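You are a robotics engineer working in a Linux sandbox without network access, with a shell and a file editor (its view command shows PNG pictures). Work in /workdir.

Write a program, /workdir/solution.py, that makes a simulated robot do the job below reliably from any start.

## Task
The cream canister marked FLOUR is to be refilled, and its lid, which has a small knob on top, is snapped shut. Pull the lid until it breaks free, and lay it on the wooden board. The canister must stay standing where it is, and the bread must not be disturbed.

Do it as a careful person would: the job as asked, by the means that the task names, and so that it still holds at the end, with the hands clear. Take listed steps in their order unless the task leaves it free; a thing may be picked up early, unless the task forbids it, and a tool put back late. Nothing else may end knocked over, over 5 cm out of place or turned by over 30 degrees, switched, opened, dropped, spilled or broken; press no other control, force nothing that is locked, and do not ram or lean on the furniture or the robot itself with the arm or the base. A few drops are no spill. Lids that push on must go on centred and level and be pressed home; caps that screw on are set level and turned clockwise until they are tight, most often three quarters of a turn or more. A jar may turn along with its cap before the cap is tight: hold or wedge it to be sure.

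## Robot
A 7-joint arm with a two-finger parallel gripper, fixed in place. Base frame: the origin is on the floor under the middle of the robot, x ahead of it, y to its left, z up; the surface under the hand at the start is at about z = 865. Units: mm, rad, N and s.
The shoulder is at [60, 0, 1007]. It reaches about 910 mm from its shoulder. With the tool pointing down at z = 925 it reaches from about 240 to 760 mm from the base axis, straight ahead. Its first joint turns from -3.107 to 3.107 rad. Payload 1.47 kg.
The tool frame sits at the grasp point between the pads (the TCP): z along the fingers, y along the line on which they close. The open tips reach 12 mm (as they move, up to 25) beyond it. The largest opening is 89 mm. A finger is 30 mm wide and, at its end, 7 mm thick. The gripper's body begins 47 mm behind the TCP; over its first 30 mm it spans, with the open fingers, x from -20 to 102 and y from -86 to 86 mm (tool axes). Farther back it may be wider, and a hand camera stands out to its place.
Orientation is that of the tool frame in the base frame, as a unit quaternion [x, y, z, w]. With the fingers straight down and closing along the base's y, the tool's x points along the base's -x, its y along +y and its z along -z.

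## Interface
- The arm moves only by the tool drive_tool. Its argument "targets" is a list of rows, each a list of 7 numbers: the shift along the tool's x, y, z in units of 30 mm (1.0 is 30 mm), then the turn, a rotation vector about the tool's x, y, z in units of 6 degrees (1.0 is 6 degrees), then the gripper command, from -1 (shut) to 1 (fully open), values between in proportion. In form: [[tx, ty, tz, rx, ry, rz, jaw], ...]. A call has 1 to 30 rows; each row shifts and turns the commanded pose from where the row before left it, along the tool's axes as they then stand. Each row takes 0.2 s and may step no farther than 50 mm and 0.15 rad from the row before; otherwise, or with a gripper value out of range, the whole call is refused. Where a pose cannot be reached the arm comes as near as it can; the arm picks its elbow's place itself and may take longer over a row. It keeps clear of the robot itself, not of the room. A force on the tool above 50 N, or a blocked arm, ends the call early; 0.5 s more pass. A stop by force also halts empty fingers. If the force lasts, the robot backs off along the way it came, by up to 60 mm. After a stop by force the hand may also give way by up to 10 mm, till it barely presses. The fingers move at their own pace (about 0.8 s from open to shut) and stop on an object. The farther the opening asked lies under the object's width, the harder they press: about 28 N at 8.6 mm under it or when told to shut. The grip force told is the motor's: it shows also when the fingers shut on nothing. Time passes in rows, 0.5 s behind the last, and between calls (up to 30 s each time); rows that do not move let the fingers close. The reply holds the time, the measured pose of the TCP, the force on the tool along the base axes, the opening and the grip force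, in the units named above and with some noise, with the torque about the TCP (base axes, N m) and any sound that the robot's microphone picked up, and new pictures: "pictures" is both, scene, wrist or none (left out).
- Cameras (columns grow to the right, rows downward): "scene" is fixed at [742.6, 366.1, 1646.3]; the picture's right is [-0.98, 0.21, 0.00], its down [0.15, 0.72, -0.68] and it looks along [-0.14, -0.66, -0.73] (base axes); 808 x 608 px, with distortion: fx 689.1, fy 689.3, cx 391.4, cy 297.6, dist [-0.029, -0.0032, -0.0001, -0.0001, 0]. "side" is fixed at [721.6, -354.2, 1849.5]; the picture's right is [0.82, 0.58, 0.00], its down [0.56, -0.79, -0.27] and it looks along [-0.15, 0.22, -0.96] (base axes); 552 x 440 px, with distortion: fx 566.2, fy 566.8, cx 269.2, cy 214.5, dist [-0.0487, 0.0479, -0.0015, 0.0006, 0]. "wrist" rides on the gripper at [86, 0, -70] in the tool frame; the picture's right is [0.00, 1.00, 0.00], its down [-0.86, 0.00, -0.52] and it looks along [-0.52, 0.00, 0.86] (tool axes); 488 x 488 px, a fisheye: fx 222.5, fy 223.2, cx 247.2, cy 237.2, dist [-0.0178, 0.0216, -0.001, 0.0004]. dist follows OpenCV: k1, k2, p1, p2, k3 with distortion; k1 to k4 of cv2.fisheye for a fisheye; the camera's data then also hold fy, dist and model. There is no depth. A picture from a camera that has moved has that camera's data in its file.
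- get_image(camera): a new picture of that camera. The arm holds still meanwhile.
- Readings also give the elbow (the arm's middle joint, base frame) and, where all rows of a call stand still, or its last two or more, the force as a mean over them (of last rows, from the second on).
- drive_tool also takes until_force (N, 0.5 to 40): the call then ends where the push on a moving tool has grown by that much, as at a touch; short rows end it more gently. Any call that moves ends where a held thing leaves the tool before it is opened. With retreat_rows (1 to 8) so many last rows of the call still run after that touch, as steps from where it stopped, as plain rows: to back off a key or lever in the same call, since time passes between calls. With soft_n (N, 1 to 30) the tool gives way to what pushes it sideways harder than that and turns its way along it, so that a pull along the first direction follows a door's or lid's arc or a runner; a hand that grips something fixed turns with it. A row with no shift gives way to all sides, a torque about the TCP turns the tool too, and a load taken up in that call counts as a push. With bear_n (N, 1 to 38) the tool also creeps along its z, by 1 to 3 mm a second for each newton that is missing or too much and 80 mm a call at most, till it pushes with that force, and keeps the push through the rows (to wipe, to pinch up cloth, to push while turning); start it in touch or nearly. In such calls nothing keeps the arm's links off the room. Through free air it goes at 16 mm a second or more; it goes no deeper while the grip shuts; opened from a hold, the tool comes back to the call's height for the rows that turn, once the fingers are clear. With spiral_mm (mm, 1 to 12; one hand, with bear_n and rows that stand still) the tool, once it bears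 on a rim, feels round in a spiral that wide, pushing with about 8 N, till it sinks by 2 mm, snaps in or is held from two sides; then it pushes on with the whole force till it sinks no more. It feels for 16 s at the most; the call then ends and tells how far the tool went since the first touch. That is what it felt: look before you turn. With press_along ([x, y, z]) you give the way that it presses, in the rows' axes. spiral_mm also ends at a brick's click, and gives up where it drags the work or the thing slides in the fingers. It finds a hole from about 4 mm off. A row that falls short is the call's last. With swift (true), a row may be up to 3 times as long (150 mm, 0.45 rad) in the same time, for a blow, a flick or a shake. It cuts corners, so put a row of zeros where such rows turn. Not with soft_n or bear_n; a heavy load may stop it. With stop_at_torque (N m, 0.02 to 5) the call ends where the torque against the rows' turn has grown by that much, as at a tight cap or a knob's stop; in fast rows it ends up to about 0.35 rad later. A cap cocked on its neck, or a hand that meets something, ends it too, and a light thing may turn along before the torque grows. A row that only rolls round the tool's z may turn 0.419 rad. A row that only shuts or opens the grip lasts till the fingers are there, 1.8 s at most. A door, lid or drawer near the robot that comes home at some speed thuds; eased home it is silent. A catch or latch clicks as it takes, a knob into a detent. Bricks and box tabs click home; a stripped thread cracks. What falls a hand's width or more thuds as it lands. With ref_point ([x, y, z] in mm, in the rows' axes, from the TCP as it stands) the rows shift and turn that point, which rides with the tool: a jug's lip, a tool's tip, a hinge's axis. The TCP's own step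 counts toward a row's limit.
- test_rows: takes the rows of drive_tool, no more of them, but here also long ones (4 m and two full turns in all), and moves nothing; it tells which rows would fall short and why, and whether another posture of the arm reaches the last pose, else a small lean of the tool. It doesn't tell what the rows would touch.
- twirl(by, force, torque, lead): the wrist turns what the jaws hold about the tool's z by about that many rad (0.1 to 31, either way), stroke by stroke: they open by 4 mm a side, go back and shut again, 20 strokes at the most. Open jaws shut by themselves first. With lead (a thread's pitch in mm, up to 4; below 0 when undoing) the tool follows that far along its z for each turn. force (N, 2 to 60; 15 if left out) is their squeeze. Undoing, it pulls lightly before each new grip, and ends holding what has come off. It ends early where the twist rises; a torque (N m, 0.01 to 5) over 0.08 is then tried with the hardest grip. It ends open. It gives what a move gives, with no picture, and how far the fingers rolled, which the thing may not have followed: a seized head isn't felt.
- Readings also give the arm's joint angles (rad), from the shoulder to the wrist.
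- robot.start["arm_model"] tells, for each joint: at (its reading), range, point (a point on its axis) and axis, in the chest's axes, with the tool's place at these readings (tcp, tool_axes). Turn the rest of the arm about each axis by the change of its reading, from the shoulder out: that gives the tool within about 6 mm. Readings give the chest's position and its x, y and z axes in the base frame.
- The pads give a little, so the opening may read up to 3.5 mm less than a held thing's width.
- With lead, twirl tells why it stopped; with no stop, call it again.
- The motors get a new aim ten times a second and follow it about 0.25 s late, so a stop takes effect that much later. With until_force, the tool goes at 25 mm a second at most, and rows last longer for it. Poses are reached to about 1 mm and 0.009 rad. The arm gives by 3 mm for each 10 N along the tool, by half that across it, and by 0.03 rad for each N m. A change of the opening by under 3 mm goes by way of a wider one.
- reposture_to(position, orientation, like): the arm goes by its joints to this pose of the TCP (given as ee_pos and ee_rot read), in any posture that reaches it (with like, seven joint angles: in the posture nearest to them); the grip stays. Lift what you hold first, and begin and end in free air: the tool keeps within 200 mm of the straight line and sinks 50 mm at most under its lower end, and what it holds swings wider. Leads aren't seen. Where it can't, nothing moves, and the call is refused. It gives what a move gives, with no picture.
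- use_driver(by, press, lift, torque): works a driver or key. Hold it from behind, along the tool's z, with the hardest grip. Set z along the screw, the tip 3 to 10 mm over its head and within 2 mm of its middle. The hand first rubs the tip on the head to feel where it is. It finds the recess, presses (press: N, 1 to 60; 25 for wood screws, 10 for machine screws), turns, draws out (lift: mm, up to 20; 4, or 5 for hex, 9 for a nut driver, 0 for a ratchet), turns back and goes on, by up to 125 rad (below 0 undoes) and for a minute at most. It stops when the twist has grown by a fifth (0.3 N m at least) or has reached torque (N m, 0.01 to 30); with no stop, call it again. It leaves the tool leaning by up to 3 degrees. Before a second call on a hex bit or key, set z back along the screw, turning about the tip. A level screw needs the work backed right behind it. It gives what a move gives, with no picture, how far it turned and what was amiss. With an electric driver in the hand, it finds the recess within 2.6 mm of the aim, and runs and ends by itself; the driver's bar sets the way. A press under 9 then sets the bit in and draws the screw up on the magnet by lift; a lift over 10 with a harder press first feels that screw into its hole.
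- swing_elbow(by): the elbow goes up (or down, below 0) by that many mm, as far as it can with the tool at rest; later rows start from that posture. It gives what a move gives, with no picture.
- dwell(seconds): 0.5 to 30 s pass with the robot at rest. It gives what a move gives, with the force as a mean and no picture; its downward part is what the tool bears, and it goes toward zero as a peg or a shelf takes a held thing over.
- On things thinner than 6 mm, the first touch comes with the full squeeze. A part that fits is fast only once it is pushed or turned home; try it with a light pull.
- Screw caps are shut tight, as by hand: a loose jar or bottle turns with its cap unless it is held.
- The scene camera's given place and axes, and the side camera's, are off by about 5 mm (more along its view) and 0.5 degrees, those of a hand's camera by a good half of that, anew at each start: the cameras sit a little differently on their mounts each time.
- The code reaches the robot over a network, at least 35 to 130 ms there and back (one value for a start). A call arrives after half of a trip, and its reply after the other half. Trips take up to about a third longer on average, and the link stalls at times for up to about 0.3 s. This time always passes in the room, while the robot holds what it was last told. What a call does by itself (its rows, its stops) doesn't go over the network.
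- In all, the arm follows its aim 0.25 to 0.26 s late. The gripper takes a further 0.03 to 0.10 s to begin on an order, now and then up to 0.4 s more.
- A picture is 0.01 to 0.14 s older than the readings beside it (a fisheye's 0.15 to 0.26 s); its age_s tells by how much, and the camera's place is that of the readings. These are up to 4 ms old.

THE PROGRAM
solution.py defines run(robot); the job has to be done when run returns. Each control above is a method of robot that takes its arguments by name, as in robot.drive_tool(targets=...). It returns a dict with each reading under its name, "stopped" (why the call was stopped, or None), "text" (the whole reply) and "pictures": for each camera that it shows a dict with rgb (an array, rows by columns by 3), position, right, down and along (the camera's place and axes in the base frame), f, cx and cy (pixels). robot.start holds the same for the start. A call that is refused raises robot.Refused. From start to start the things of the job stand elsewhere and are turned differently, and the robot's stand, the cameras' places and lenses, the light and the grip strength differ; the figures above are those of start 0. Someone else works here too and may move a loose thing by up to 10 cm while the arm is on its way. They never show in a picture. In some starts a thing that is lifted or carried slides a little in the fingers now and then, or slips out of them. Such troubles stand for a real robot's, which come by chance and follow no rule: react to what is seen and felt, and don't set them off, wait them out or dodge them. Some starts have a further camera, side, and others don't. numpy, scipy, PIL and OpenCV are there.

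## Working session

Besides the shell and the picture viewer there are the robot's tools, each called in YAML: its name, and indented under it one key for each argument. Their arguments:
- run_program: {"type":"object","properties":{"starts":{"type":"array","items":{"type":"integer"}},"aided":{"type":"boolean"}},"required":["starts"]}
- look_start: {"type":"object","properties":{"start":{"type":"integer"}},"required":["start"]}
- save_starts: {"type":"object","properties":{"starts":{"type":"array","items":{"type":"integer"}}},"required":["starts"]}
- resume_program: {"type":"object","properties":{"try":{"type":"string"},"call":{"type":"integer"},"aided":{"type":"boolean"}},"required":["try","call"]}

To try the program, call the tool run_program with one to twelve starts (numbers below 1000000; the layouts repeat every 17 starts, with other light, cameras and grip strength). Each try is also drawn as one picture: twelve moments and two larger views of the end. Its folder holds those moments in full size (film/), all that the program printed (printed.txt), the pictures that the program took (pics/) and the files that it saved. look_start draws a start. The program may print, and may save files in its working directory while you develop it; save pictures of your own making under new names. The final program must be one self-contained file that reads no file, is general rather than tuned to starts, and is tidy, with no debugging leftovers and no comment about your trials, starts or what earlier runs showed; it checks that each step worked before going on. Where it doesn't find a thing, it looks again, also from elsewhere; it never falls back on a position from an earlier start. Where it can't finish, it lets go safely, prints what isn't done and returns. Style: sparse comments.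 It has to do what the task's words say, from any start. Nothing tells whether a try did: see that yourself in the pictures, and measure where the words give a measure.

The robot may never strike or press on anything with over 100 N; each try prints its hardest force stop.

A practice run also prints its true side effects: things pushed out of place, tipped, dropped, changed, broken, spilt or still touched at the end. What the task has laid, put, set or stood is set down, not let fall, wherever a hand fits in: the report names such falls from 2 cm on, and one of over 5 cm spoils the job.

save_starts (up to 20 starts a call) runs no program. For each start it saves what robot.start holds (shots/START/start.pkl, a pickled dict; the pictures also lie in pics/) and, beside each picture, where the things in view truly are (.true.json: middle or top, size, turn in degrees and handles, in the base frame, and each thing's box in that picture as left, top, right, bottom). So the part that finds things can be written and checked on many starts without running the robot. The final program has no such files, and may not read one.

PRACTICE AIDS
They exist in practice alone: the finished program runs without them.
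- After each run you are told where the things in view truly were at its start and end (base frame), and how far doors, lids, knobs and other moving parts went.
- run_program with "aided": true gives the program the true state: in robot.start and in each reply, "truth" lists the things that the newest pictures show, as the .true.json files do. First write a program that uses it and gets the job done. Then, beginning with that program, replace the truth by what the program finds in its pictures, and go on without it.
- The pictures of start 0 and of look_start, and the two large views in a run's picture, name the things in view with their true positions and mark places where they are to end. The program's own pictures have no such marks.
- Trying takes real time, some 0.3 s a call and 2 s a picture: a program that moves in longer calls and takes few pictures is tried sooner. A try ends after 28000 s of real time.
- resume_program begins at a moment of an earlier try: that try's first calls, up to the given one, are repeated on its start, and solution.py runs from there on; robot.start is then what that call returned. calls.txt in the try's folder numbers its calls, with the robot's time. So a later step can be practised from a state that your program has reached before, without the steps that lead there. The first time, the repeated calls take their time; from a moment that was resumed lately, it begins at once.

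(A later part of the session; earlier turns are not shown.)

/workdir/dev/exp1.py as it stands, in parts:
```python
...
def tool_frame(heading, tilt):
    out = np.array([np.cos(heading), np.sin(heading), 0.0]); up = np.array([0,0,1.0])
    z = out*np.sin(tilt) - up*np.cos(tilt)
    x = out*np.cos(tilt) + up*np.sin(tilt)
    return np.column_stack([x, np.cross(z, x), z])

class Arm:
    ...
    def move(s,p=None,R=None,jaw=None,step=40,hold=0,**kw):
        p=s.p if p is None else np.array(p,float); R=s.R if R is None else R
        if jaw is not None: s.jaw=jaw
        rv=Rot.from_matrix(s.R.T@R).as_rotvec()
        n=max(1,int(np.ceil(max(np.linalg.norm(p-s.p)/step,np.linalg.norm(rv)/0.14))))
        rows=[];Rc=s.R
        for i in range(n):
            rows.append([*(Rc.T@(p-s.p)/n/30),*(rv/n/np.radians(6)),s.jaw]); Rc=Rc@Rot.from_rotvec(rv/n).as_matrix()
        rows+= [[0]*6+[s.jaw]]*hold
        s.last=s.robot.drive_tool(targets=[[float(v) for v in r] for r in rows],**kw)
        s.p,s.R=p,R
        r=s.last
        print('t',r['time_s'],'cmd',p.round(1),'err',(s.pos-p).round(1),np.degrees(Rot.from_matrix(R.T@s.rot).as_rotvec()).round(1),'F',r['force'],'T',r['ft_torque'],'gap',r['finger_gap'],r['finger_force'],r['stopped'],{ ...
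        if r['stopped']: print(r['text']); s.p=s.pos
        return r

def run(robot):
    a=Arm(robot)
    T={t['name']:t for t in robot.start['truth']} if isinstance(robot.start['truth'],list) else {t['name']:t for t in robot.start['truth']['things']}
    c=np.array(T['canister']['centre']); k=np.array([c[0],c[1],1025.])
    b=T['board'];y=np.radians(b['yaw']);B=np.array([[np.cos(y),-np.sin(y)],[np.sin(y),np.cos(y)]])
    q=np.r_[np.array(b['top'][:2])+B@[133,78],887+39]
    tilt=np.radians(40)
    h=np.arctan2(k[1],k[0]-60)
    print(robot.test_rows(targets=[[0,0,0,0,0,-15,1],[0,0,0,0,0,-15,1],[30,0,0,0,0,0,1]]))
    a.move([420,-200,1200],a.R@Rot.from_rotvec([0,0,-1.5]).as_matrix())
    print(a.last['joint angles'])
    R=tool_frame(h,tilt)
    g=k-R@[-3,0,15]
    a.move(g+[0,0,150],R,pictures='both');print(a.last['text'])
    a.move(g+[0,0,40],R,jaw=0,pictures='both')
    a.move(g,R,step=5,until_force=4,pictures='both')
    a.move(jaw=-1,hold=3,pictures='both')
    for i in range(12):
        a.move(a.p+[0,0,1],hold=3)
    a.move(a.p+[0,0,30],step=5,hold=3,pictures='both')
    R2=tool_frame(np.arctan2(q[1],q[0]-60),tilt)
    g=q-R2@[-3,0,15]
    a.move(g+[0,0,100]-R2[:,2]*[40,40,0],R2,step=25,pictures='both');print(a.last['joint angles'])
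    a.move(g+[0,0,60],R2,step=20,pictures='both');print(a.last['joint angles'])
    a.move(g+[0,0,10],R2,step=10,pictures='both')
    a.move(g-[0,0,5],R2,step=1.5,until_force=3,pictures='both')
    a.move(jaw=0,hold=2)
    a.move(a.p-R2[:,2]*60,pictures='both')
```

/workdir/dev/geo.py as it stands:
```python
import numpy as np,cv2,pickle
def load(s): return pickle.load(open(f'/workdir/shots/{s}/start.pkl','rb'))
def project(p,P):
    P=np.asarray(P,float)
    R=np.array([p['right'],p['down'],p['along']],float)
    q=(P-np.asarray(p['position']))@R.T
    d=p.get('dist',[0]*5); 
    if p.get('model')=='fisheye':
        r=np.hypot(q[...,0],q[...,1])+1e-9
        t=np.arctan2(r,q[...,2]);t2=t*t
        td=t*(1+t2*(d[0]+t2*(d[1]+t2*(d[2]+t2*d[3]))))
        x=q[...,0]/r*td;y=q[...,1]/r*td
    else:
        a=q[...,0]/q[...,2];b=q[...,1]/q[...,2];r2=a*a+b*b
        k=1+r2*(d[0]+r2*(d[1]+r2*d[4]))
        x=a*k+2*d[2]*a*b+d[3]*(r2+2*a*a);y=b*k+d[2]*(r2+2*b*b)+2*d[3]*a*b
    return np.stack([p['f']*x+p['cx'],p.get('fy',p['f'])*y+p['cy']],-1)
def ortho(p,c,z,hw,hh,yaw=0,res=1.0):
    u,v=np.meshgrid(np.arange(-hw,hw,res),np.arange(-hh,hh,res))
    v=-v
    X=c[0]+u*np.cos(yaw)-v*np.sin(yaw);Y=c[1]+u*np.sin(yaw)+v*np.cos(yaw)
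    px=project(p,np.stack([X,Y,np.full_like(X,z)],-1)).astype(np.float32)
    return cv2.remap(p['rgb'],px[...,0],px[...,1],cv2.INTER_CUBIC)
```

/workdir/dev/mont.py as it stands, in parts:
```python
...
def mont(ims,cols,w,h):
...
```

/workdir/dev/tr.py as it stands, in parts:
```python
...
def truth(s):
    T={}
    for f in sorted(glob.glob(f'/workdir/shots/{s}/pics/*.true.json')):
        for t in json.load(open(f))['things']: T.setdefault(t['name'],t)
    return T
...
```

run_program:
  starts: [0,10,11]
  aided: true

```text
start 0: the program ran to its end; ended at 37 s after 19 calls; force stops 0; side effects: canister/cap is still touched; picture: runs/004_start0/film.png
truly, at the start (base frame, mm): canister middle [565.0, -348.0, 932.0], turned 58.0 degrees; board top [766.0, -77.0, 887.0], turned -7.0 degrees; lid middle [565.0, -348.0, 1008.0], turned 58.0 degrees; slice of bread middle [677.0, -49.0, 894.0]
truly, at the end (base frame, mm): canister middle [565.0, -348.0, 932.0], turned 58.0 degrees; board top [766.0, -77.0, 887.0], turned -7.0 degrees; lid middle [564.0, -348.0, 1044.0], turned 58.0 degrees; slice of bread middle [677.0, -49.0, 894.0]; wooden board middle [766.0, -77.0, 876.0], turned -7.0 degrees; bread roll middle [825.0, -93.0, 910.0]
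047.4] err [ 0.1 -0.3 -0. ] [0.  0.  0.2] F [0.5, 0.4, -0.2] T [0.01, 0.0, 0.01] gap 20.7 27.7 None {'mean force': [0.16, -0.05, -0.47]}
[('canister', [565.0, -348.0, 932.0]), ('lid', [565.0, -348.0, 1010.0])]
t 20.4 cmd [ 559.  -343.8 1047.9] err [0.2 0.7 0.3] [-0.1  0.   0.2] F [0.8, -0.8, 0.1] T [-0.04, -0.01, 0.03] gap 20.7 28.1 None {'mean force': [-0.26, -0.78, -0.65]}
[('canister', [565.0, -348.0, 933.0]), ('lid', [565.0, -347.0, 1011.0])]
t 22.2 cmd [ 559.  -343.8 1048.4] err [0.3 0.3 0.8] [0.  0.  0.2] F [0.0, 0.2, -0.2] T [-0.01, -0.02, -0.04] gap 20.7 28.0 None {'mean force': [-0.14, -0.08, -0.62]}
[('canister', [565.0, -348.0, 932.0]), ('lid', [565.0, -347.0, 1012.0])]
t 24.0 cmd [ 559.  -343.8 1048.9] err [0.3 0.3 0.3] [0.  0.  0.2] F [1.0, 0.5, -1.2] T [0.0, 0.01, -0.01] gap 20.7 28.2 None {'mean force': [0.17, 0.04, -0.37]}
[('canister', [565.0, -348.0, 932.0]), ('lid', [565.0, -347.0, 1012.0])]
t 25.8 cmd [ 559.  -343.8 1049.4] err [0.3 0.5 0.5] [0.  0.  0.2] F [1.0, 0.2, -0.6] T [0.0, -0.01, 0.0] gap 20.7 28.3 None {'mean force': [0.01, 0.09, -0.59]}
[('canister', [565.0, -348.0, 932.0]), ('lid', [565.0, -347.0, 1012.0])]
t 27.5 cmd [ 559.  -343.8 1049.9] err [0.2 0.2 0.6] [0.  0.  0.2] F [0.3, 0.2, -0.5] T [0.03, 0.0, -0.01] gap 20.7 28.1 None {'mean force': [0.14, 0.07, -0.97]}
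[('canister', [565.0, -348.0, 932.0]), ('lid', [565.0, -347.0, 1013.0])]
t 29.3 cmd [ 559.  -343.8 1050.4] err [0.2 0.4 1. ] [0.  0.  0.2] F [-0.2, 0.5, -1.3] T [0.0, 0.0, -0.02] gap 20.7 27.5 None {'mean force': [-0.03, -0.26, -0.55]}
[('canister', [565.0, -348.0, 932.0]), ('lid', [565.0, -348.0, 1014.0])]
t 31.0 cmd [ 559.  -343.8 1050.9] err [0.2 0.4 0.5] [0.  0.  0.2] F [0.2, 0.5, -1.5] T [0.02, 0.01, -0.04] gap 20.7 28.1 None {'mean force': [-0.09, 0.12, -0.75]}
[('canister', [565.0, -348.0, 932.0]), ('lid', [565.0, -348.0, 1014.0])]
t 32.8 cmd [ 559.  -343.8 1051.4] err [0.4 0.4 1. ] [0.  0.  0.2] F [0.4, 0.7, -1.0] T [-0.02, -0.01, 0.04] gap 20.7 27.6 None {'mean force': [-0.06, 0.22, -0.85]}
[('canister', [565.0, -348.0, 932.0]), ('lid', [565.0, -348.0, 1015.0])]
t 34.5 cmd [ 559.  -343.8 1051.9] err [0.4 0.4 0.4] [0.  0.  0.2] F [0.4, 0.2, -0.5] T [0.0, -0.03, 0.01] gap 20.7 28.0 None {'mean force': [-0.08, -0.13, -0.89]}
[('canister', [565.0, -348.0, 932.0]), ('lid', [565.0, -348.0, 1015.0])]
t 36.9 cmd [ 559.  -343.8 1081.9] err [-0.6  0.3 -0.5] [0.  0.  0.2] F [1.0, -0.1, -0.1] T [0.0, 0.0, -0.05] gap 20.7 28.3 None {'mean force': [-0.2, 0.11, -0.47]}

start 10: the program ran to its end; ended at 38 s after 19 calls; force stops 0; side effects: canister/cap is still touched; picture: runs/004_start10/film.png
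truly, at the start (base frame, mm): canister middle [679.0, -275.0, 932.0], turned -97.0 degrees; board top [727.0, -19.0, 887.0], turned 177.0 degrees; lid middle [679.0, -275.0, 1008.0], turned -97.0 degrees
truly, at the end (base frame, mm): canister middle [679.0, -275.0, 932.0], turned -97.0 degrees; board top [727.0, -19.0, 887.0], turned 177.0 degrees; lid middle [678.0, -275.0, 1045.0], turned -97.0 degrees; bread roll middle [667.0, -8.0, 910.0]; wooden board middle [727.0, -19.0, 876.0], turned 177.0 degrees; slice of bread middle [817.0, -40.0, 894.0]; table light switch middle [1042.0, -50.0, 1199.0], turned to 8.0 degrees (shut -8.0, open 8.0)
truly, parts that move: table light switch turns from -8 (shut) to 8 (open) degrees: 8 at the start, 8 to 8 on the way, 8 at the end
.9] T [-0.01, 0.03, -0.03] gap 21.3 27.5 None {'mean force': [-0.07, -0.12, -0.49]}
[('canister', [679.0, -275.0, 932.0]), ('lid', [679.0, -275.0, 1010.0])]
t 21.2 cmd [ 672.3 -272.  1047.9] err [-0.4 -0.6  0.3] [ 0.  -0.1  0.1] F [-0.3, 0.7, -0.9] T [0.01, -0.02, -0.03] gap 21.3 27.8 None {'mean force': [0.19, 0.13, -0.44]}
[('canister', [679.0, -275.0, 932.0]), ('lid', [679.0, -275.0, 1011.0])]
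t 23.0 cmd [ 672.3 -272.  1048.4] err [-0.4 -0.6 -0.2] [ 0.  -0.1  0.1] F [0.3, -0.3, -0.7] T [0.01, -0.01, 0.0] gap 21.3 27.7 None {'mean force': [0.09, -0.07, -0.46]}
[('canister', [679.0, -275.0, 932.0]), ('lid', [679.0, -275.0, 1011.0])]
t 24.8 cmd [ 672.3 -272.  1048.9] err [-0.6 -0.4  0.3] [ 0.  -0.1  0.1] F [-0.5, 0.3, -0.3] T [0.03, 0.02, -0.02] gap 21.3 27.8 None {'mean force': [0.1, -0.09, -0.77]}
[('canister', [679.0, -275.0, 932.0]), ('lid', [679.0, -275.0, 1012.0])]
t 26.6 cmd [ 672.3 -272.  1049.4] err [-0.6 -0.4 -0.2] [ 0.  -0.1  0.1] F [-0.2, 0.1, -0.7] T [-0.01, -0.01, 0.0] gap 21.3 28.5 None {'mean force': [-0.05, 0.09, -0.63]}
[('canister', [679.0, -275.0, 932.0]), ('lid', [679.0, -275.0, 1012.0])]
t 28.4 cmd [ 672.3 -272.  1049.9] err [-0.4 -0.6 -0. ] [ 0.  -0.1  0.1] F [-0.1, 0.2, -0.3] T [0.0, 0.01, 0.01] gap 21.3 27.8 None {'mean force': [0.0, 0.08, -0.37]}
[('canister', [679.0, -275.0, 932.0]), ('lid', [679.0, -275.0, 1012.0])]
t 30.2 cmd [ 672.3 -272.  1050.4] err [-0.4 -0.4  0.1] [ 0.  -0.1  0.1] F [-0.3, -0.4, -0.4] T [0.05, 0.01, -0.01] gap 21.3 27.8 None {'mean force': [-0.12, 0.0, -0.52]}
[('canister', [679.0, -275.0, 932.0]), ('lid', [679.0, -275.0, 1013.0])]
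t 32.0 cmd [ 672.3 -272.  1050.9] err [-0.4 -0.4 -0.4] [ 0.  -0.1  0.1] F [-0.8, 0.1, -0.2] T [0.03, 0.02, -0.01] gap 21.3 27.7 None {'mean force': [0.02, 0.1, -0.5]}
[('canister', [679.0, -275.0, 932.0]), ('lid', [679.0, -275.0, 1013.0])]
t 33.9 cmd [ 672.3 -272.  1051.4] err [-0.5 -0.3 -0.1] [ 0.  -0.1  0.1] F [0.7, -0.8, -1.9] T [-0.02, -0.01, -0.02] gap 21.3 27.8 None {'mean force': [0.14, 0.18, -0.66]}
[('canister', [679.0, -275.0, 932.0]), ('lid', [679.0, -275.0, 1014.0])]
t 35.6 cmd [ 672.3 -272.  1051.9] err [-0.2 -0.5  0.5] [ 0.  -0.1  0.1] F [0.0, 0.4, -0.9] T [0.01, 0.03, 0.03] gap 21.3 28.2 None {'mean force': [0.05, 0.24, -0.76]}
[('canister', [679.0, -275.0, 932.0]), ('lid', [679.0, -276.0, 1015.0])]
t 38.0 cmd [ 672.3 -272.  1081.9] err [-0.9 -0.1  0.1] [ 0.  -0.1  0.1] F [0.2, -0.3, -0.5] T [0.0, 0.0, 0.02] gap 21.3 27.9 None {'mean force': [0.05, -0.18, -0.54]}

start 11: the program ran to its end; ended at 39 s after 19 calls; force stops 0; side effects: canister/cap is still touched; picture: runs/004_start11/film.png
truly, at the start (base frame, mm): canister middle [767.0, -297.0, 932.0], turned -121.0 degrees; board top [788.0, -37.0, 887.0], turned 177.0 degrees; lid middle [767.0, -297.0, 1008.0], turned -121.0 degrees; bread roll middle [728.0, -26.0, 910.0]
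truly, at the end (base frame, mm): canister middle [767.0, -297.0, 932.0], turned -121.0 degrees; board top [788.0, -37.0, 887.0], turned 177.0 degrees; lid middle [766.0, -297.0, 1045.0], turned -121.0 degrees; bread roll middle [728.0, -26.0, 910.0]; slice of bread middle [878.0, -58.0, 894.0]; wooden board middle [788.0, -37.0, 876.0], turned 177.0 degrees; table light switch middle [1042.0, -100.0, 1199.0], turned to 8.0 degrees (shut -8.0, open 8.0)
truly, parts that move: table light switch turns from -8 (shut) to 8 (open) degrees: 8 at the start, 8 to 8 on the way, 8 at the end
 T [0.0, -0.01, -0.02] gap 21.1 28.2 None {'mean force': [0.46, -0.09, -0.6]}
[('canister', [767.0, -297.0, 932.0]), ('lid', [766.0, -297.0, 1011.0])]
t 21.5 cmd [ 760.2 -294.2 1047.9] err [-0.  -0.   0.2] [-0.  -0.2 -0.1] F [-0.6, 0.4, -0.7] T [0.01, 0.0, 0.0] gap 21.1 27.7 None {'mean force': [-0.02, 0.08, -0.7]}
[('canister', [767.0, -297.0, 932.0]), ('lid', [767.0, -297.0, 1011.0])]
t 23.3 cmd [ 760.2 -294.2 1048.4] err [-0.  -0.  -0.3] [-0.  -0.2 -0.1] F [-0.9, 0.7, -0.8] T [0.02, 0.07, 0.01] gap 21.1 27.8 None {'mean force': [0.01, -0.19, -0.13]}
[('canister', [767.0, -297.0, 932.0]), ('lid', [767.0, -297.0, 1011.0])]
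t 25.1 cmd [ 760.2 -294.2 1048.9] err [-0.  -0.1  0.2] [-0.  -0.2 -0.1] F [0.2, -0.1, -0.9] T [-0.02, -0.02, 0.04] gap 21.1 28.0 None {'mean force': [0.06, -0.01, -0.49]}
[('canister', [767.0, -297.0, 932.0]), ('lid', [767.0, -297.0, 1012.0])]
t 26.9 cmd [ 760.2 -294.2 1049.4] err [-0.  -0.1 -0.3] [-0.  -0.2 -0.1] F [0.6, -0.7, -1.5] T [-0.03, 0.0, -0.01] gap 21.1 27.2 None {'mean force': [0.02, -0.12, -0.5]}
[('canister', [767.0, -297.0, 932.0]), ('lid', [767.0, -297.0, 1012.0])]
t 28.8 cmd [ 760.2 -294.2 1049.9] err [ 0.2 -0.3 -0. ] [-0.  -0.2 -0.1] F [-0.1, -0.9, -1.3] T [0.0, 0.03, 0.01] gap 21.1 28.1 None {'mean force': [-0.23, -0.16, -0.68]}
[('canister', [767.0, -297.0, 932.0]), ('lid', [767.0, -297.0, 1013.0])]
t 30.6 cmd [ 760.2 -294.2 1050.4] err [ 0.2 -0.1 -0. ] [-0.  -0.2 -0.1] F [-0.2, 0.2, -2.3] T [0.03, -0.02, 0.0] gap 21.1 28.3 None {'mean force': [-0.02, 0.16, -0.5]}
[('canister', [767.0, -297.0, 932.0]), ('lid', [767.0, -297.0, 1014.0])]
t 32.4 cmd [ 760.2 -294.2 1050.9] err [ 0.2 -0.2 -0.5] [-0.  -0.2 -0.1] F [-0.3, 0.1, -1.0] T [0.02, -0.01, 0.0] gap 21.1 28.4 None {'mean force': [-0.08, -0.26, -0.65]}
[('canister', [767.0, -297.0, 932.0]), ('lid', [767.0, -297.0, 1014.0])]
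t 34.2 cmd [ 760.2 -294.2 1051.4] err [ 0.2 -0.3 -0.1] [-0.  -0.2 -0.1] F [-0.7, -0.7, -0.1] T [0.03, 0.03, -0.03] gap 21.1 28.1 None {'mean force': [-0.24, 0.03, -0.55]}
[('canister', [767.0, -297.0, 932.0]), ('lid', [767.0, -297.0, 1015.0])]
t 36.0 cmd [ 760.2 -294.2 1051.9] err [ 0.2 -0.3  0.2] [-0.  -0.2 -0.1] F [0.0, -1.1, -0.4] T [-0.02, -0.01, -0.02] gap 21.1 27.8 None {'mean force': [-0.17, 0.11, -0.53]}
[('canister', [767.0, -297.0, 932.0]), ('lid', [767.0, -297.0, 1015.0])]
t 38.5 cmd [ 760.2 -294.2 1081.9] err [-0.1 -0.6 -0.2] [-0.  -0.2 -0.1] F [-0.3, 0.0, -1.4] T [0.0, -0.01, 0.01] gap 21.1 27.6 None {'mean force': [0.1, 0.27, -0.4]}
```

View /workdir/dev/o.png

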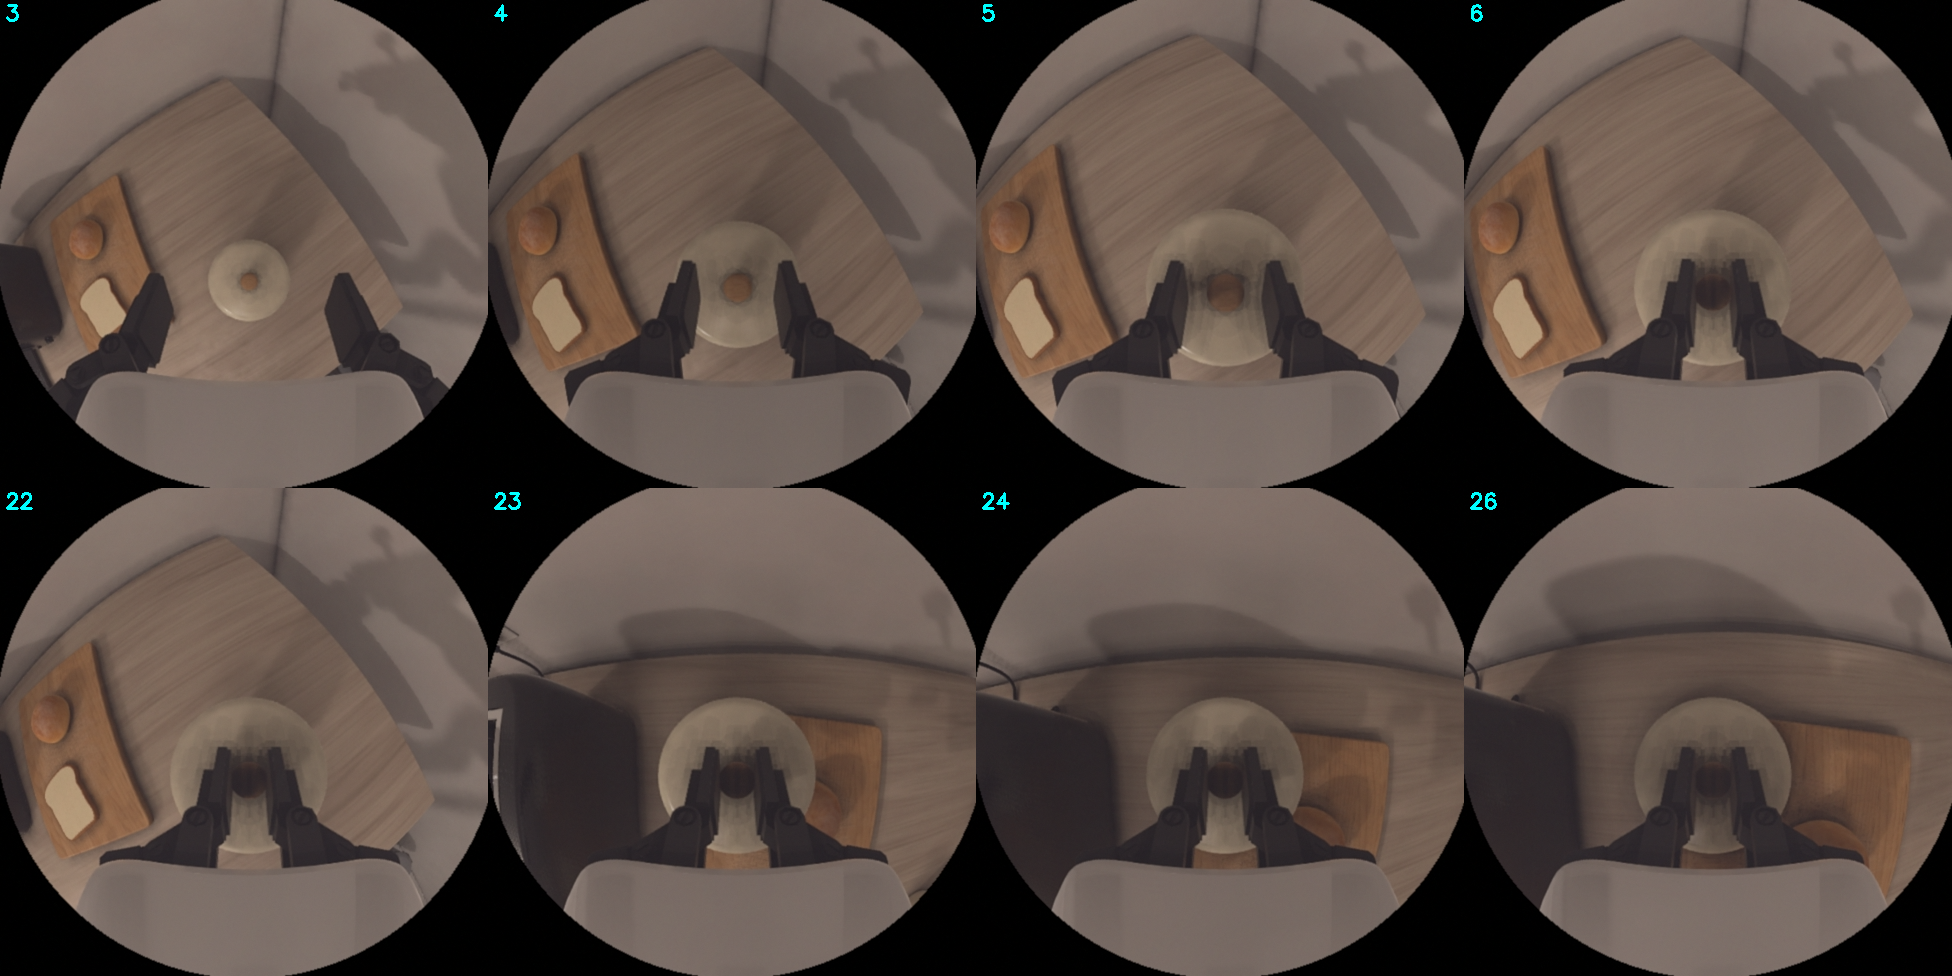

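```bash
cd /workdir/runs; for s in 0 10 11; do sed -n 3,12p 004_start$s/printed.txt | cut -c1-200; echo; done; grep -il "sound\|click\|thud" */printed.txt
```

```text
t 8.1 cmd [ 559.  -343.8 1044.9] err [0.  0.1 0.7] [0.  0.  0.2] F [-0.7, 0.1, 1.3] T [-0.02, 0.04, -0.01] gap 44.5 0.0 None {}
t 9.9 cmd [ 559.  -343.8 1044.9] err [-0.1 -0.1  0.5] [0.  0.  0.2] F [-0.4, -0.5, 1.0] T [-0.02, -0.03, 0.0] gap 20.7 27.9 None {'mean force': [-0.35, -0.51, 0.02]}
t 11.6 cmd [ 559.  -343.8 1045.4] err [-0.1 -0.1 -0. ] [0.  0.  0.2] F [-0.2, -0.5, -0.3] T [0.03, 0.02, 0.01] gap 20.7 27.6 None {'mean force': [-0.27, -0.68, 0.02]}
[('canister', [565.0, -348.0, 933.0]), ('lid', [565.0, -348.0, 1008.0])]
t 13.4 cmd [ 559.  -343.8 1045.9] err [-0.1  0.1  0.7] [0.  0.  0.2] F [0.6, 0.1, 1.7] T [0.02, 0.02, 0.02] gap 20.7 28.2 None {'mean force': [0.13, -0.05, 0.21], 'heard': 'pop'}
[('canister', [565.0, -348.0, 932.0]), ('lid', [565.0, -348.0, 1009.0])]
t 15.1 cmd [ 559.  -343.8 1046.4] err [-0.1  0.   0.2] [0.  0.  0.2] F [-0.2, -0.1, 0.4] T [-0.03, -0.02, 0.02] gap 20.7 27.7 None {'mean force': [-0.01, -0.11, 0.35]}
[('canister', [565.0, -348.0, 932.0]), ('lid', [565.0, -348.0, 1009.0])]
t 16.9 cmd [ 559.  -343.8 1046.9] err [ 0.1 -0.3  0.6] [0.  0.  0.2] F [1.0, 0.2, -0.4] T [0.0, -0.05, 0.01] gap 20.7 28.2 None {'mean force': [-0.18, -0.01, -0.08]}
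[('canister', [565.0, -348.0, 932.0]), ('lid', [565.0, -348.0, 1010.0])]

t 8.6 cmd [ 672.3 -272.  1044.9] err [-0.5 -0.4  0.1] [ 0.  -0.1  0.1] F [0.3, 0.4, -0.7] T [-0.02, -0.04, -0.02] gap 44.1 0.1 None {}
t 10.4 cmd [ 672.3 -272.  1044.9] err [-0.5 -0.4  0.2] [ 0.  -0.1  0.1] F [0.8, 0.2, 0.7] T [-0.04, -0.01, -0.02] gap 21.3 28.6 None {'mean force': [0.15, 0.31, -0.07], 'heard': 'pop'}
t 12.2 cmd [ 672.3 -272.  1045.4] err [-0.5 -0.4 -0.3] [ 0.  -0.1  0.1] F [0.1, -0.6, -0.2] T [0.0, -0.03, -0.01] gap 21.3 27.6 None {'mean force': [0.12, 0.05, 0.09]}
[('canister', [679.0, -275.0, 932.0]), ('lid', [679.0, -276.0, 1008.0])]
t 14.0 cmd [ 672.3 -272.  1045.9] err [-0.5 -0.4  0.6] [0.1 0.  0.2] F [-0.4, 1.7, 0.1] T [0.02, 0.01, 0.0] gap 21.3 27.8 None {'mean force': [0.05, 0.22, 0.32]}
[('canister', [679.0, -275.0, 932.0]), ('lid', [679.0, -275.0, 1009.0])]
t 15.8 cmd [ 672.3 -272.  1046.4] err [-0.6 -0.4  0.1] [ 0.  -0.1  0.1] F [0.0, 0.2, -0.2] T [-0.01, 0.01, -0.02] gap 21.3 27.9 None {'mean force': [0.53, 0.36, 0.31]}
[('canister', [679.0, -275.0, 932.0]), ('lid', [679.0, -275.0, 1009.0])]
t 17.6 cmd [ 672.3 -272.  1046.9] err [-0.6 -0.4 -0.2] [ 0.  -0.1  0.1] F [0.7, 1.1, -1.5] T [0.02, 0.0, -0.03] gap 21.3 27.4 None {'mean force': [0.24, 0.36, -0.89]}
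[('canister', [679.0, -275.0, 932.0]), ('lid', [679.0, -275.0, 1009.0])]

t 8.7 cmd [ 760.2 -294.2 1044.9] err [0.9 0.1 0.2] [-0.  -0.2 -0.1] F [-0.3, 1.0, 0.4] T [-0.01, -0.01, 0.01] gap 43.8 0.0 None {}
t 10.5 cmd [ 760.2 -294.2 1044.9] err [ 0.8 -0.1 -0. ] [-0.1 -0.   0. ] F [-1.0, -0.3, 0.1] T [0.02, 0.04, 0.02] gap 21.1 28.2 None {'mean force': [0.02, -0.49, -0.01]}
t 12.3 cmd [ 760.2 -294.2 1045.4] err [0.9 0.5 0.5] [-0.1 -0.   0. ] F [0.3, -0.5, -0.5] T [0.02, 0.0, 0.0] gap 21.1 28.4 None {'mean force': [0.01, -0.35, 0.17], 'heard': 'pop'}
[('canister', [767.0, -297.0, 932.0]), ('lid', [767.0, -297.0, 1009.0])]
t 14.1 cmd [ 760.2 -294.2 1045.9] err [ 0.8  0.4 -0. ] [-0.1 -0.   0. ] F [-1.3, 0.0, -0.1] T [0.02, 0.03, 0.03] gap 21.1 27.8 None {'mean force': [0.17, 0.14, 0.24]}
[('canister', [767.0, -297.0, 932.0]), ('lid', [767.0, -297.0, 1009.0])]
t 15.9 cmd [ 760.2 -294.2 1046.4] err [ 0.8 -0.1  0.4] [-0.  -0.  -0.1] F [0.1, -0.1, -0.6] T [0.0, 0.01, 0.01] gap 21.1 28.2 None {'mean force': [0.03, 0.09, -0.41]}
[('canister', [767.0, -297.0, 932.0]), ('lid', [767.0, -297.0, 1010.0])]
t 17.8 cmd [ 760.2 -294.2 1046.9] err [ 0.8 -0.1 -0.2] [-0.  -0.2 -0.1] F [-0.8, 0.0, 0.0] T [0.01, 0.01, 0.03] gap 21.1 27.6 None {'mean force': [0.19, -0.24, -0.44]}
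[('canister', [767.0, -297.0, 932.0]), ('lid', [767.0, -297.0, 1010.0])]
```

save_starts:
  starts: [17,18,19,20,21,22,23,24,25,26,27,28,29,30,31,32,33,34,35,36]

```text
shots/17: start.pkl, pics/000_scene.true.json, pics/000_wrist.true.json, pics/000_side.true.json
shots/18: start.pkl, pics/000_scene.true.json, pics/000_wrist.true.json, pics/000_side.true.json
shots/19: start.pkl, pics/000_scene.true.json, pics/000_wrist.true.json, pics/000_side.true.json
shots/20: start.pkl, pics/000_scene.true.json, pics/000_wrist.true.json, pics/000_side.true.json
shots/21: start.pkl, pics/000_scene.true.json, pics/000_wrist.true.json, pics/000_side.true.json
shots/22: start.pkl, pics/000_scene.true.json, pics/000_wrist.true.json, pics/000_side.true.json
shots/23: start.pkl, pics/000_scene.true.json, pics/000_wrist.true.json, pics/000_side.true.json
shots/24: start.pkl, pics/000_scene.true.json, pics/000_wrist.true.json, pics/000_side.true.json
shots/25: start.pkl, pics/000_scene.true.json, pics/000_wrist.true.json, pics/000_side.true.json
shots/26: start.pkl, pics/000_scene.true.json, pics/000_wrist.true.json, pics/000_side.true.json
shots/27: start.pkl, pics/000_scene.true.json, pics/000_wrist.true.json, pics/000_side.true.json
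shots/28: start.pkl, pics/000_scene.true.json, pics/000_wrist.true.json, pics/000_side.true.json
shots/29: start.pkl, pics/000_scene.true.json, pics/000_wrist.true.json, pics/000_side.true.json
shots/30: start.pkl, pics/000_scene.true.json, pics/000_wrist.true.json, pics/000_side.true.json
shots/31: start.pkl, pics/000_scene.true.json, pics/000_wrist.true.json, pics/000_side.true.json
shots/32: start.pkl, pics/000_scene.true.json, pics/000_wrist.true.json, pics/000_side.true.json
shots/33: start.pkl, pics/000_scene.true.json, pics/000_wrist.true.json, pics/000_side.true.json
shots/34: start.pkl, pics/000_scene.true.json, pics/000_wrist.true.json, pics/000_side.true.json
shots/35: start.pkl, pics/000_scene.true.json, pics/000_wrist.true.json, pics/000_side.true.json
shots/36: start.pkl, pics/000_scene.true.json, pics/000_wrist.true.json, pics/000_side.true.json
```

```bash
cd /workdir/dev; grep -n pop ../runs/003_start0/printed.txt | cut -c1-60; python3 -c "
from geo import *;from tr import truth;from mont import mont
ims=[]
for s in range(17,37):
    d=load(s);T=truth(s);p=d['pictures']['wrist']
    print(s,list(d['pictures']),T['canister']['centre'],T['canister']['size'],T['board']['top'],T['board']['yaw'],(p['position']-d['ee_pos']).round(1),p['f'],p['cx'],p['cy'])
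    if s<25: ims.append((s,p['rgb']))
cv2.imwrite('o.png',mont(ims,4,400,400)[...,::-1])
"
```

```text
32:t 11.0 cmd [ 558.4 -343.3 1040.1] err [0.1 0.  2.7] [-0.1
17 ['scene', 'wrist', 'side'] [565.0, -348.0, 932.0] [106.0, 106.0, 135.0] [766.0, -77.0, 887.0] -7.0 [-85.7   0.4  70.3] 222.5 247.2 237.2
18 ['scene', 'wrist', 'side'] [631.0, -338.0, 932.0] [106.0, 106.0, 135.0] [888.0, -72.0, 887.0] 90.0 [-85.2  -0.3  70.1] 222.5 247.2 237.2
19 ['scene', 'wrist', 'side'] [618.0, -207.0, 932.0] [106.0, 106.0, 135.0] [815.0, 9.0, 887.0] -91.0 [-86.8   0.4  69.9] 222.5 247.2 237.2
20 ['scene', 'wrist', 'side'] [543.0, -334.0, 932.0] [106.0, 106.0, 135.0] [820.0, -135.0, 887.0] 112.0 [-85.9  -0.5  69.9] 222.5 247.2 237.2
21 ['scene', 'wrist', 'side'] [684.0, -231.0, 932.0] [106.0, 106.0, 135.0] [776.0, 4.0, 887.0] -12.0 [-86.3  -0.5  69.6] 222.5 247.2 237.2
22 ['scene', 'wrist', 'side'] [501.0, -342.0, 932.0] [106.0, 106.0, 135.0] [823.0, -106.0, 887.0] 93.0 [-85.5  -0.4  70. ] 222.5 247.2 237.2
23 ['scene', 'wrist', 'side'] [541.0, -388.0, 932.0] [106.0, 106.0, 135.0] [800.0, -146.0, 887.0] -96.0 [-86.1  -0.5  69.8] 222.5 247.2 237.2
24 ['scene', 'wrist', 'side'] [554.0, -350.0, 932.0] [106.0, 106.0, 135.0] [665.0, -20.0, 887.0] 65.0 [-86.8  -0.5  70. ] 222.5 247.2 237.2
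25 ['scene', 'wrist', 'side'] [605.0, -442.0, 932.0] [106.0, 106.0, 135.0] [759.0, -148.0, 887.0] -3.0 [-86.3  -0.5  70.1] 222.5 247.2 237.2
26 ['scene', 'wrist', 'side'] [519.0, -286.0, 932.0] [106.0, 106.0, 135.0] [767.0, 4.0, 887.0] 6.0 [-86.    0.6  69.8] 222.5 247.2 237.2
27 ['scene', 'wrist', 'side'] [679.0, -275.0, 932.0] [106.0, 106.0, 135.0] [727.0, -19.0, 887.0] 177.0 [-86.1   0.7  69.8] 222.5 247.2 237.2
28 ['scene', 'wrist', 'side'] [767.0, -297.0, 932.0] [106.0, 106.0, 135.0] [788.0, -37.0, 887.0] 177.0 [-86.2   0.8  70.2] 222.5 247.2 237.2
29 ['scene', 'wrist', 'side'] [781.0, -239.0, 932.0] [106.0, 106.0, 135.0] [722.0, 21.0, 887.0] 4.0 [-86.    0.4  69.8] 222.5 247.2 237.2
30 ['scene', 'wrist', 'side'] [706.0, -416.0, 932.0] [106.0, 106.0, 135.0] [775.0, -104.0, 887.0] -117.0 [-87.    0.1  69.7] 222.5 247.2 237.2
31 ['scene', 'wrist', 'side'] [731.0, -334.0, 932.0] [106.0, 106.0, 135.0] [631.0, -81.0, 887.0] 7.0 [-85.8   0.3  69.9] 222.5 247.2 237.2
32 ['scene', 'wrist', 'side'] [617.0, -171.0, 932.0] [106.0, 106.0, 135.0] [735.0, 70.0, 887.0] -2.0 [-86.2  -0.4  69.8] 222.5 247.2 237.2
33 ['scene', 'wrist', 'side'] [686.0, -258.0, 932.0] [106.0, 106.0, 135.0] [735.0, -30.0, 887.0] -2.0 [-86.1  -0.8  69.9] 222.5 247.2 237.2
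34 ['scene', 'wrist', 'side'] [565.0, -348.0, 932.0] [106.0, 106.0, 135.0] [766.0, -77.0, 887.0] -7.0 [-86.8  -0.6  69.9] 222.5 247.2 237.2
35 ['scene', 'wrist', 'side'] [631.0, -338.0, 932.0] [106.0, 106.0, 135.0] [888.0, -72.0, 887.0] 90.0 [-86.8   0.2  70. ] 222.5 247.2 237.2
36 ['scene', 'wrist', 'side'] [618.0, -207.0, 932.0] [106.0, 106.0, 135.0] [815.0, 9.0, 887.0] -91.0 [-86.6  -0.7  69.9] 222.5 247.2 237.2
```

View /workdir/dev/o.png

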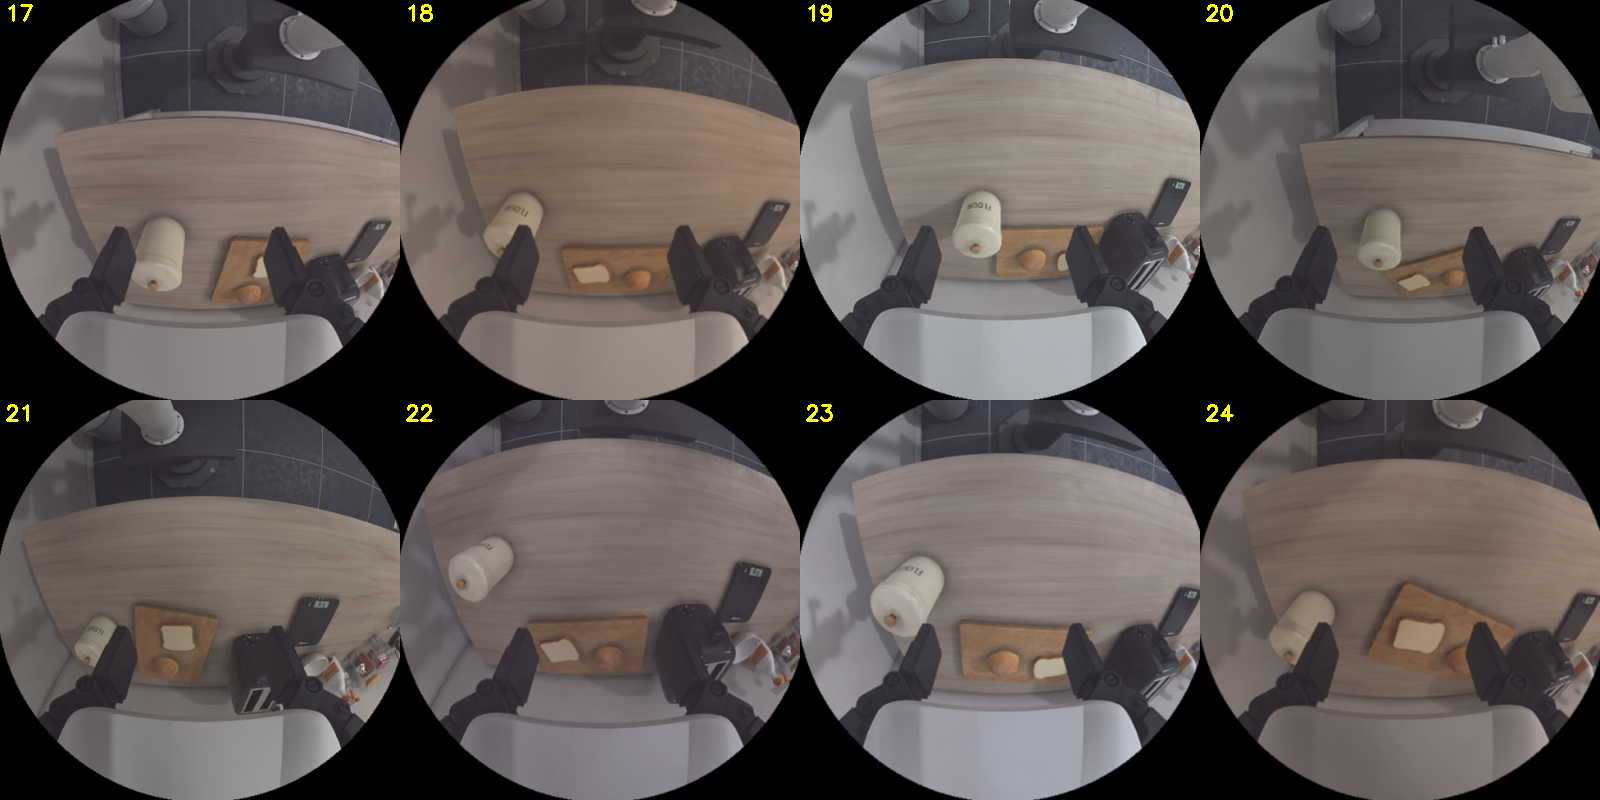

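```bash
cd /workdir; python3 - <<'E'
s=open('dev/exp1.py').read()
s=s[:s.index("def run(robot)")]
s=s.replace("and k!='truth'","and k!='truth' and 'joints' not in k and 'stopped' not in k").replace("print(r['text']); ","").replace("print('t'","log('t'")
s+='''
def log(*a): print(*a,file=open('log.txt','a'))
def run(robot):
    a=Arm(robot); T={}; shots={}
    def upd(r):
        for t in r['truth']: T[t['name']]=t
    def keep(n,r=None):
        r=r or a.last; upd(r); shots[n]=dict(r,T=dict(T)); pickle.dump(shots,open('shots.pkl','wb'))
        log(n,[(k,t.get('centre',t.get('top')),t.get('tilt')) for k,t in T.items() if k in('lid','canister','board','bread roll','slice of bread')])
    keep('start')
    knob=lambda: np.r_[T['canister']['centre'][:2],1025.]
    hd=lambda p: np.arctan2(p[1],p[0]-60)
    a.move([420,-150,1230],a.R@Rot.from_rotvec([0,0,-1.5]).as_matrix())
    a.move([600,-150,1280],tool_frame(-0.27,np.radians(25)),pictures='both'); keep('over')
    b=np.array(T['board']['top']); h=hd(b); r=min(np.hypot(b[0]-60,b[1])-110,660)
    a.move([60+r*np.cos(h),r*np.sin(h),1110],tool_frame(h,np.radians(15)),hold=1,pictures='wrist'); keep('board')
    tilt=np.radians(40); off=np.array([-8.5,0,18.5])
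    k=knob(); R=tool_frame(hd(k),tilt)
    a.move(k-R@off+[0,0,100],R,jaw=0.3,hold=1,pictures='wrist'); keep('h1')
    a.move(knob()-R@off+[0,0,40],R,hold=1,pictures='wrist'); keep('h2')
    a.move(knob()-R@off+[0,0,25],R,jaw=0,hold=1,pictures='wrist'); keep('h3')
    a.move(knob()-R@off,R,step=5,until_force=4,pictures='wrist'); keep('at')
    a.move(jaw=-0.4,hold=0)
    a.move(jaw=-1,hold=3)
    a.move(a.p+[0,0,6],step=1,hold=3)
    a.move(a.p+[0,0,30],step=6,hold=3,pictures='both'); keep('held')
    b=T['board'];y=np.radians(b['yaw']);B=np.array([[np.cos(y),-np.sin(y)],[np.sin(y),np.cos(y)]])
    q=np.r_[np.array(b['top'][:2])+B@[133,78],887+39]
    R2=tool_frame(hd(q),tilt); g=q-R2@off
    a.move(g+[0,0,135]-R2[:,2]*[60,60,0],R2,step=25,pictures='both'); keep('carry')
    a.move(g+[0,0,70],R2,step=20,pictures='wrist'); keep('above')
    a.move(g+[0,0,10],R2,step=10)
    a.move(g-[0,0,5],R2,step=1.5,until_force=3)
    a.move(jaw=0,hold=2)
    a.move(a.p-R2[:,2]*60,pictures='wrist'); keep('rel')
    a.move(a.p-R2[:,2]*130,jaw=1,pictures='both'); keep('end')
'''
open('solution.py','w').write(s)
E
cp solution.py dev/exp2.py
```

```text
(no output)
```

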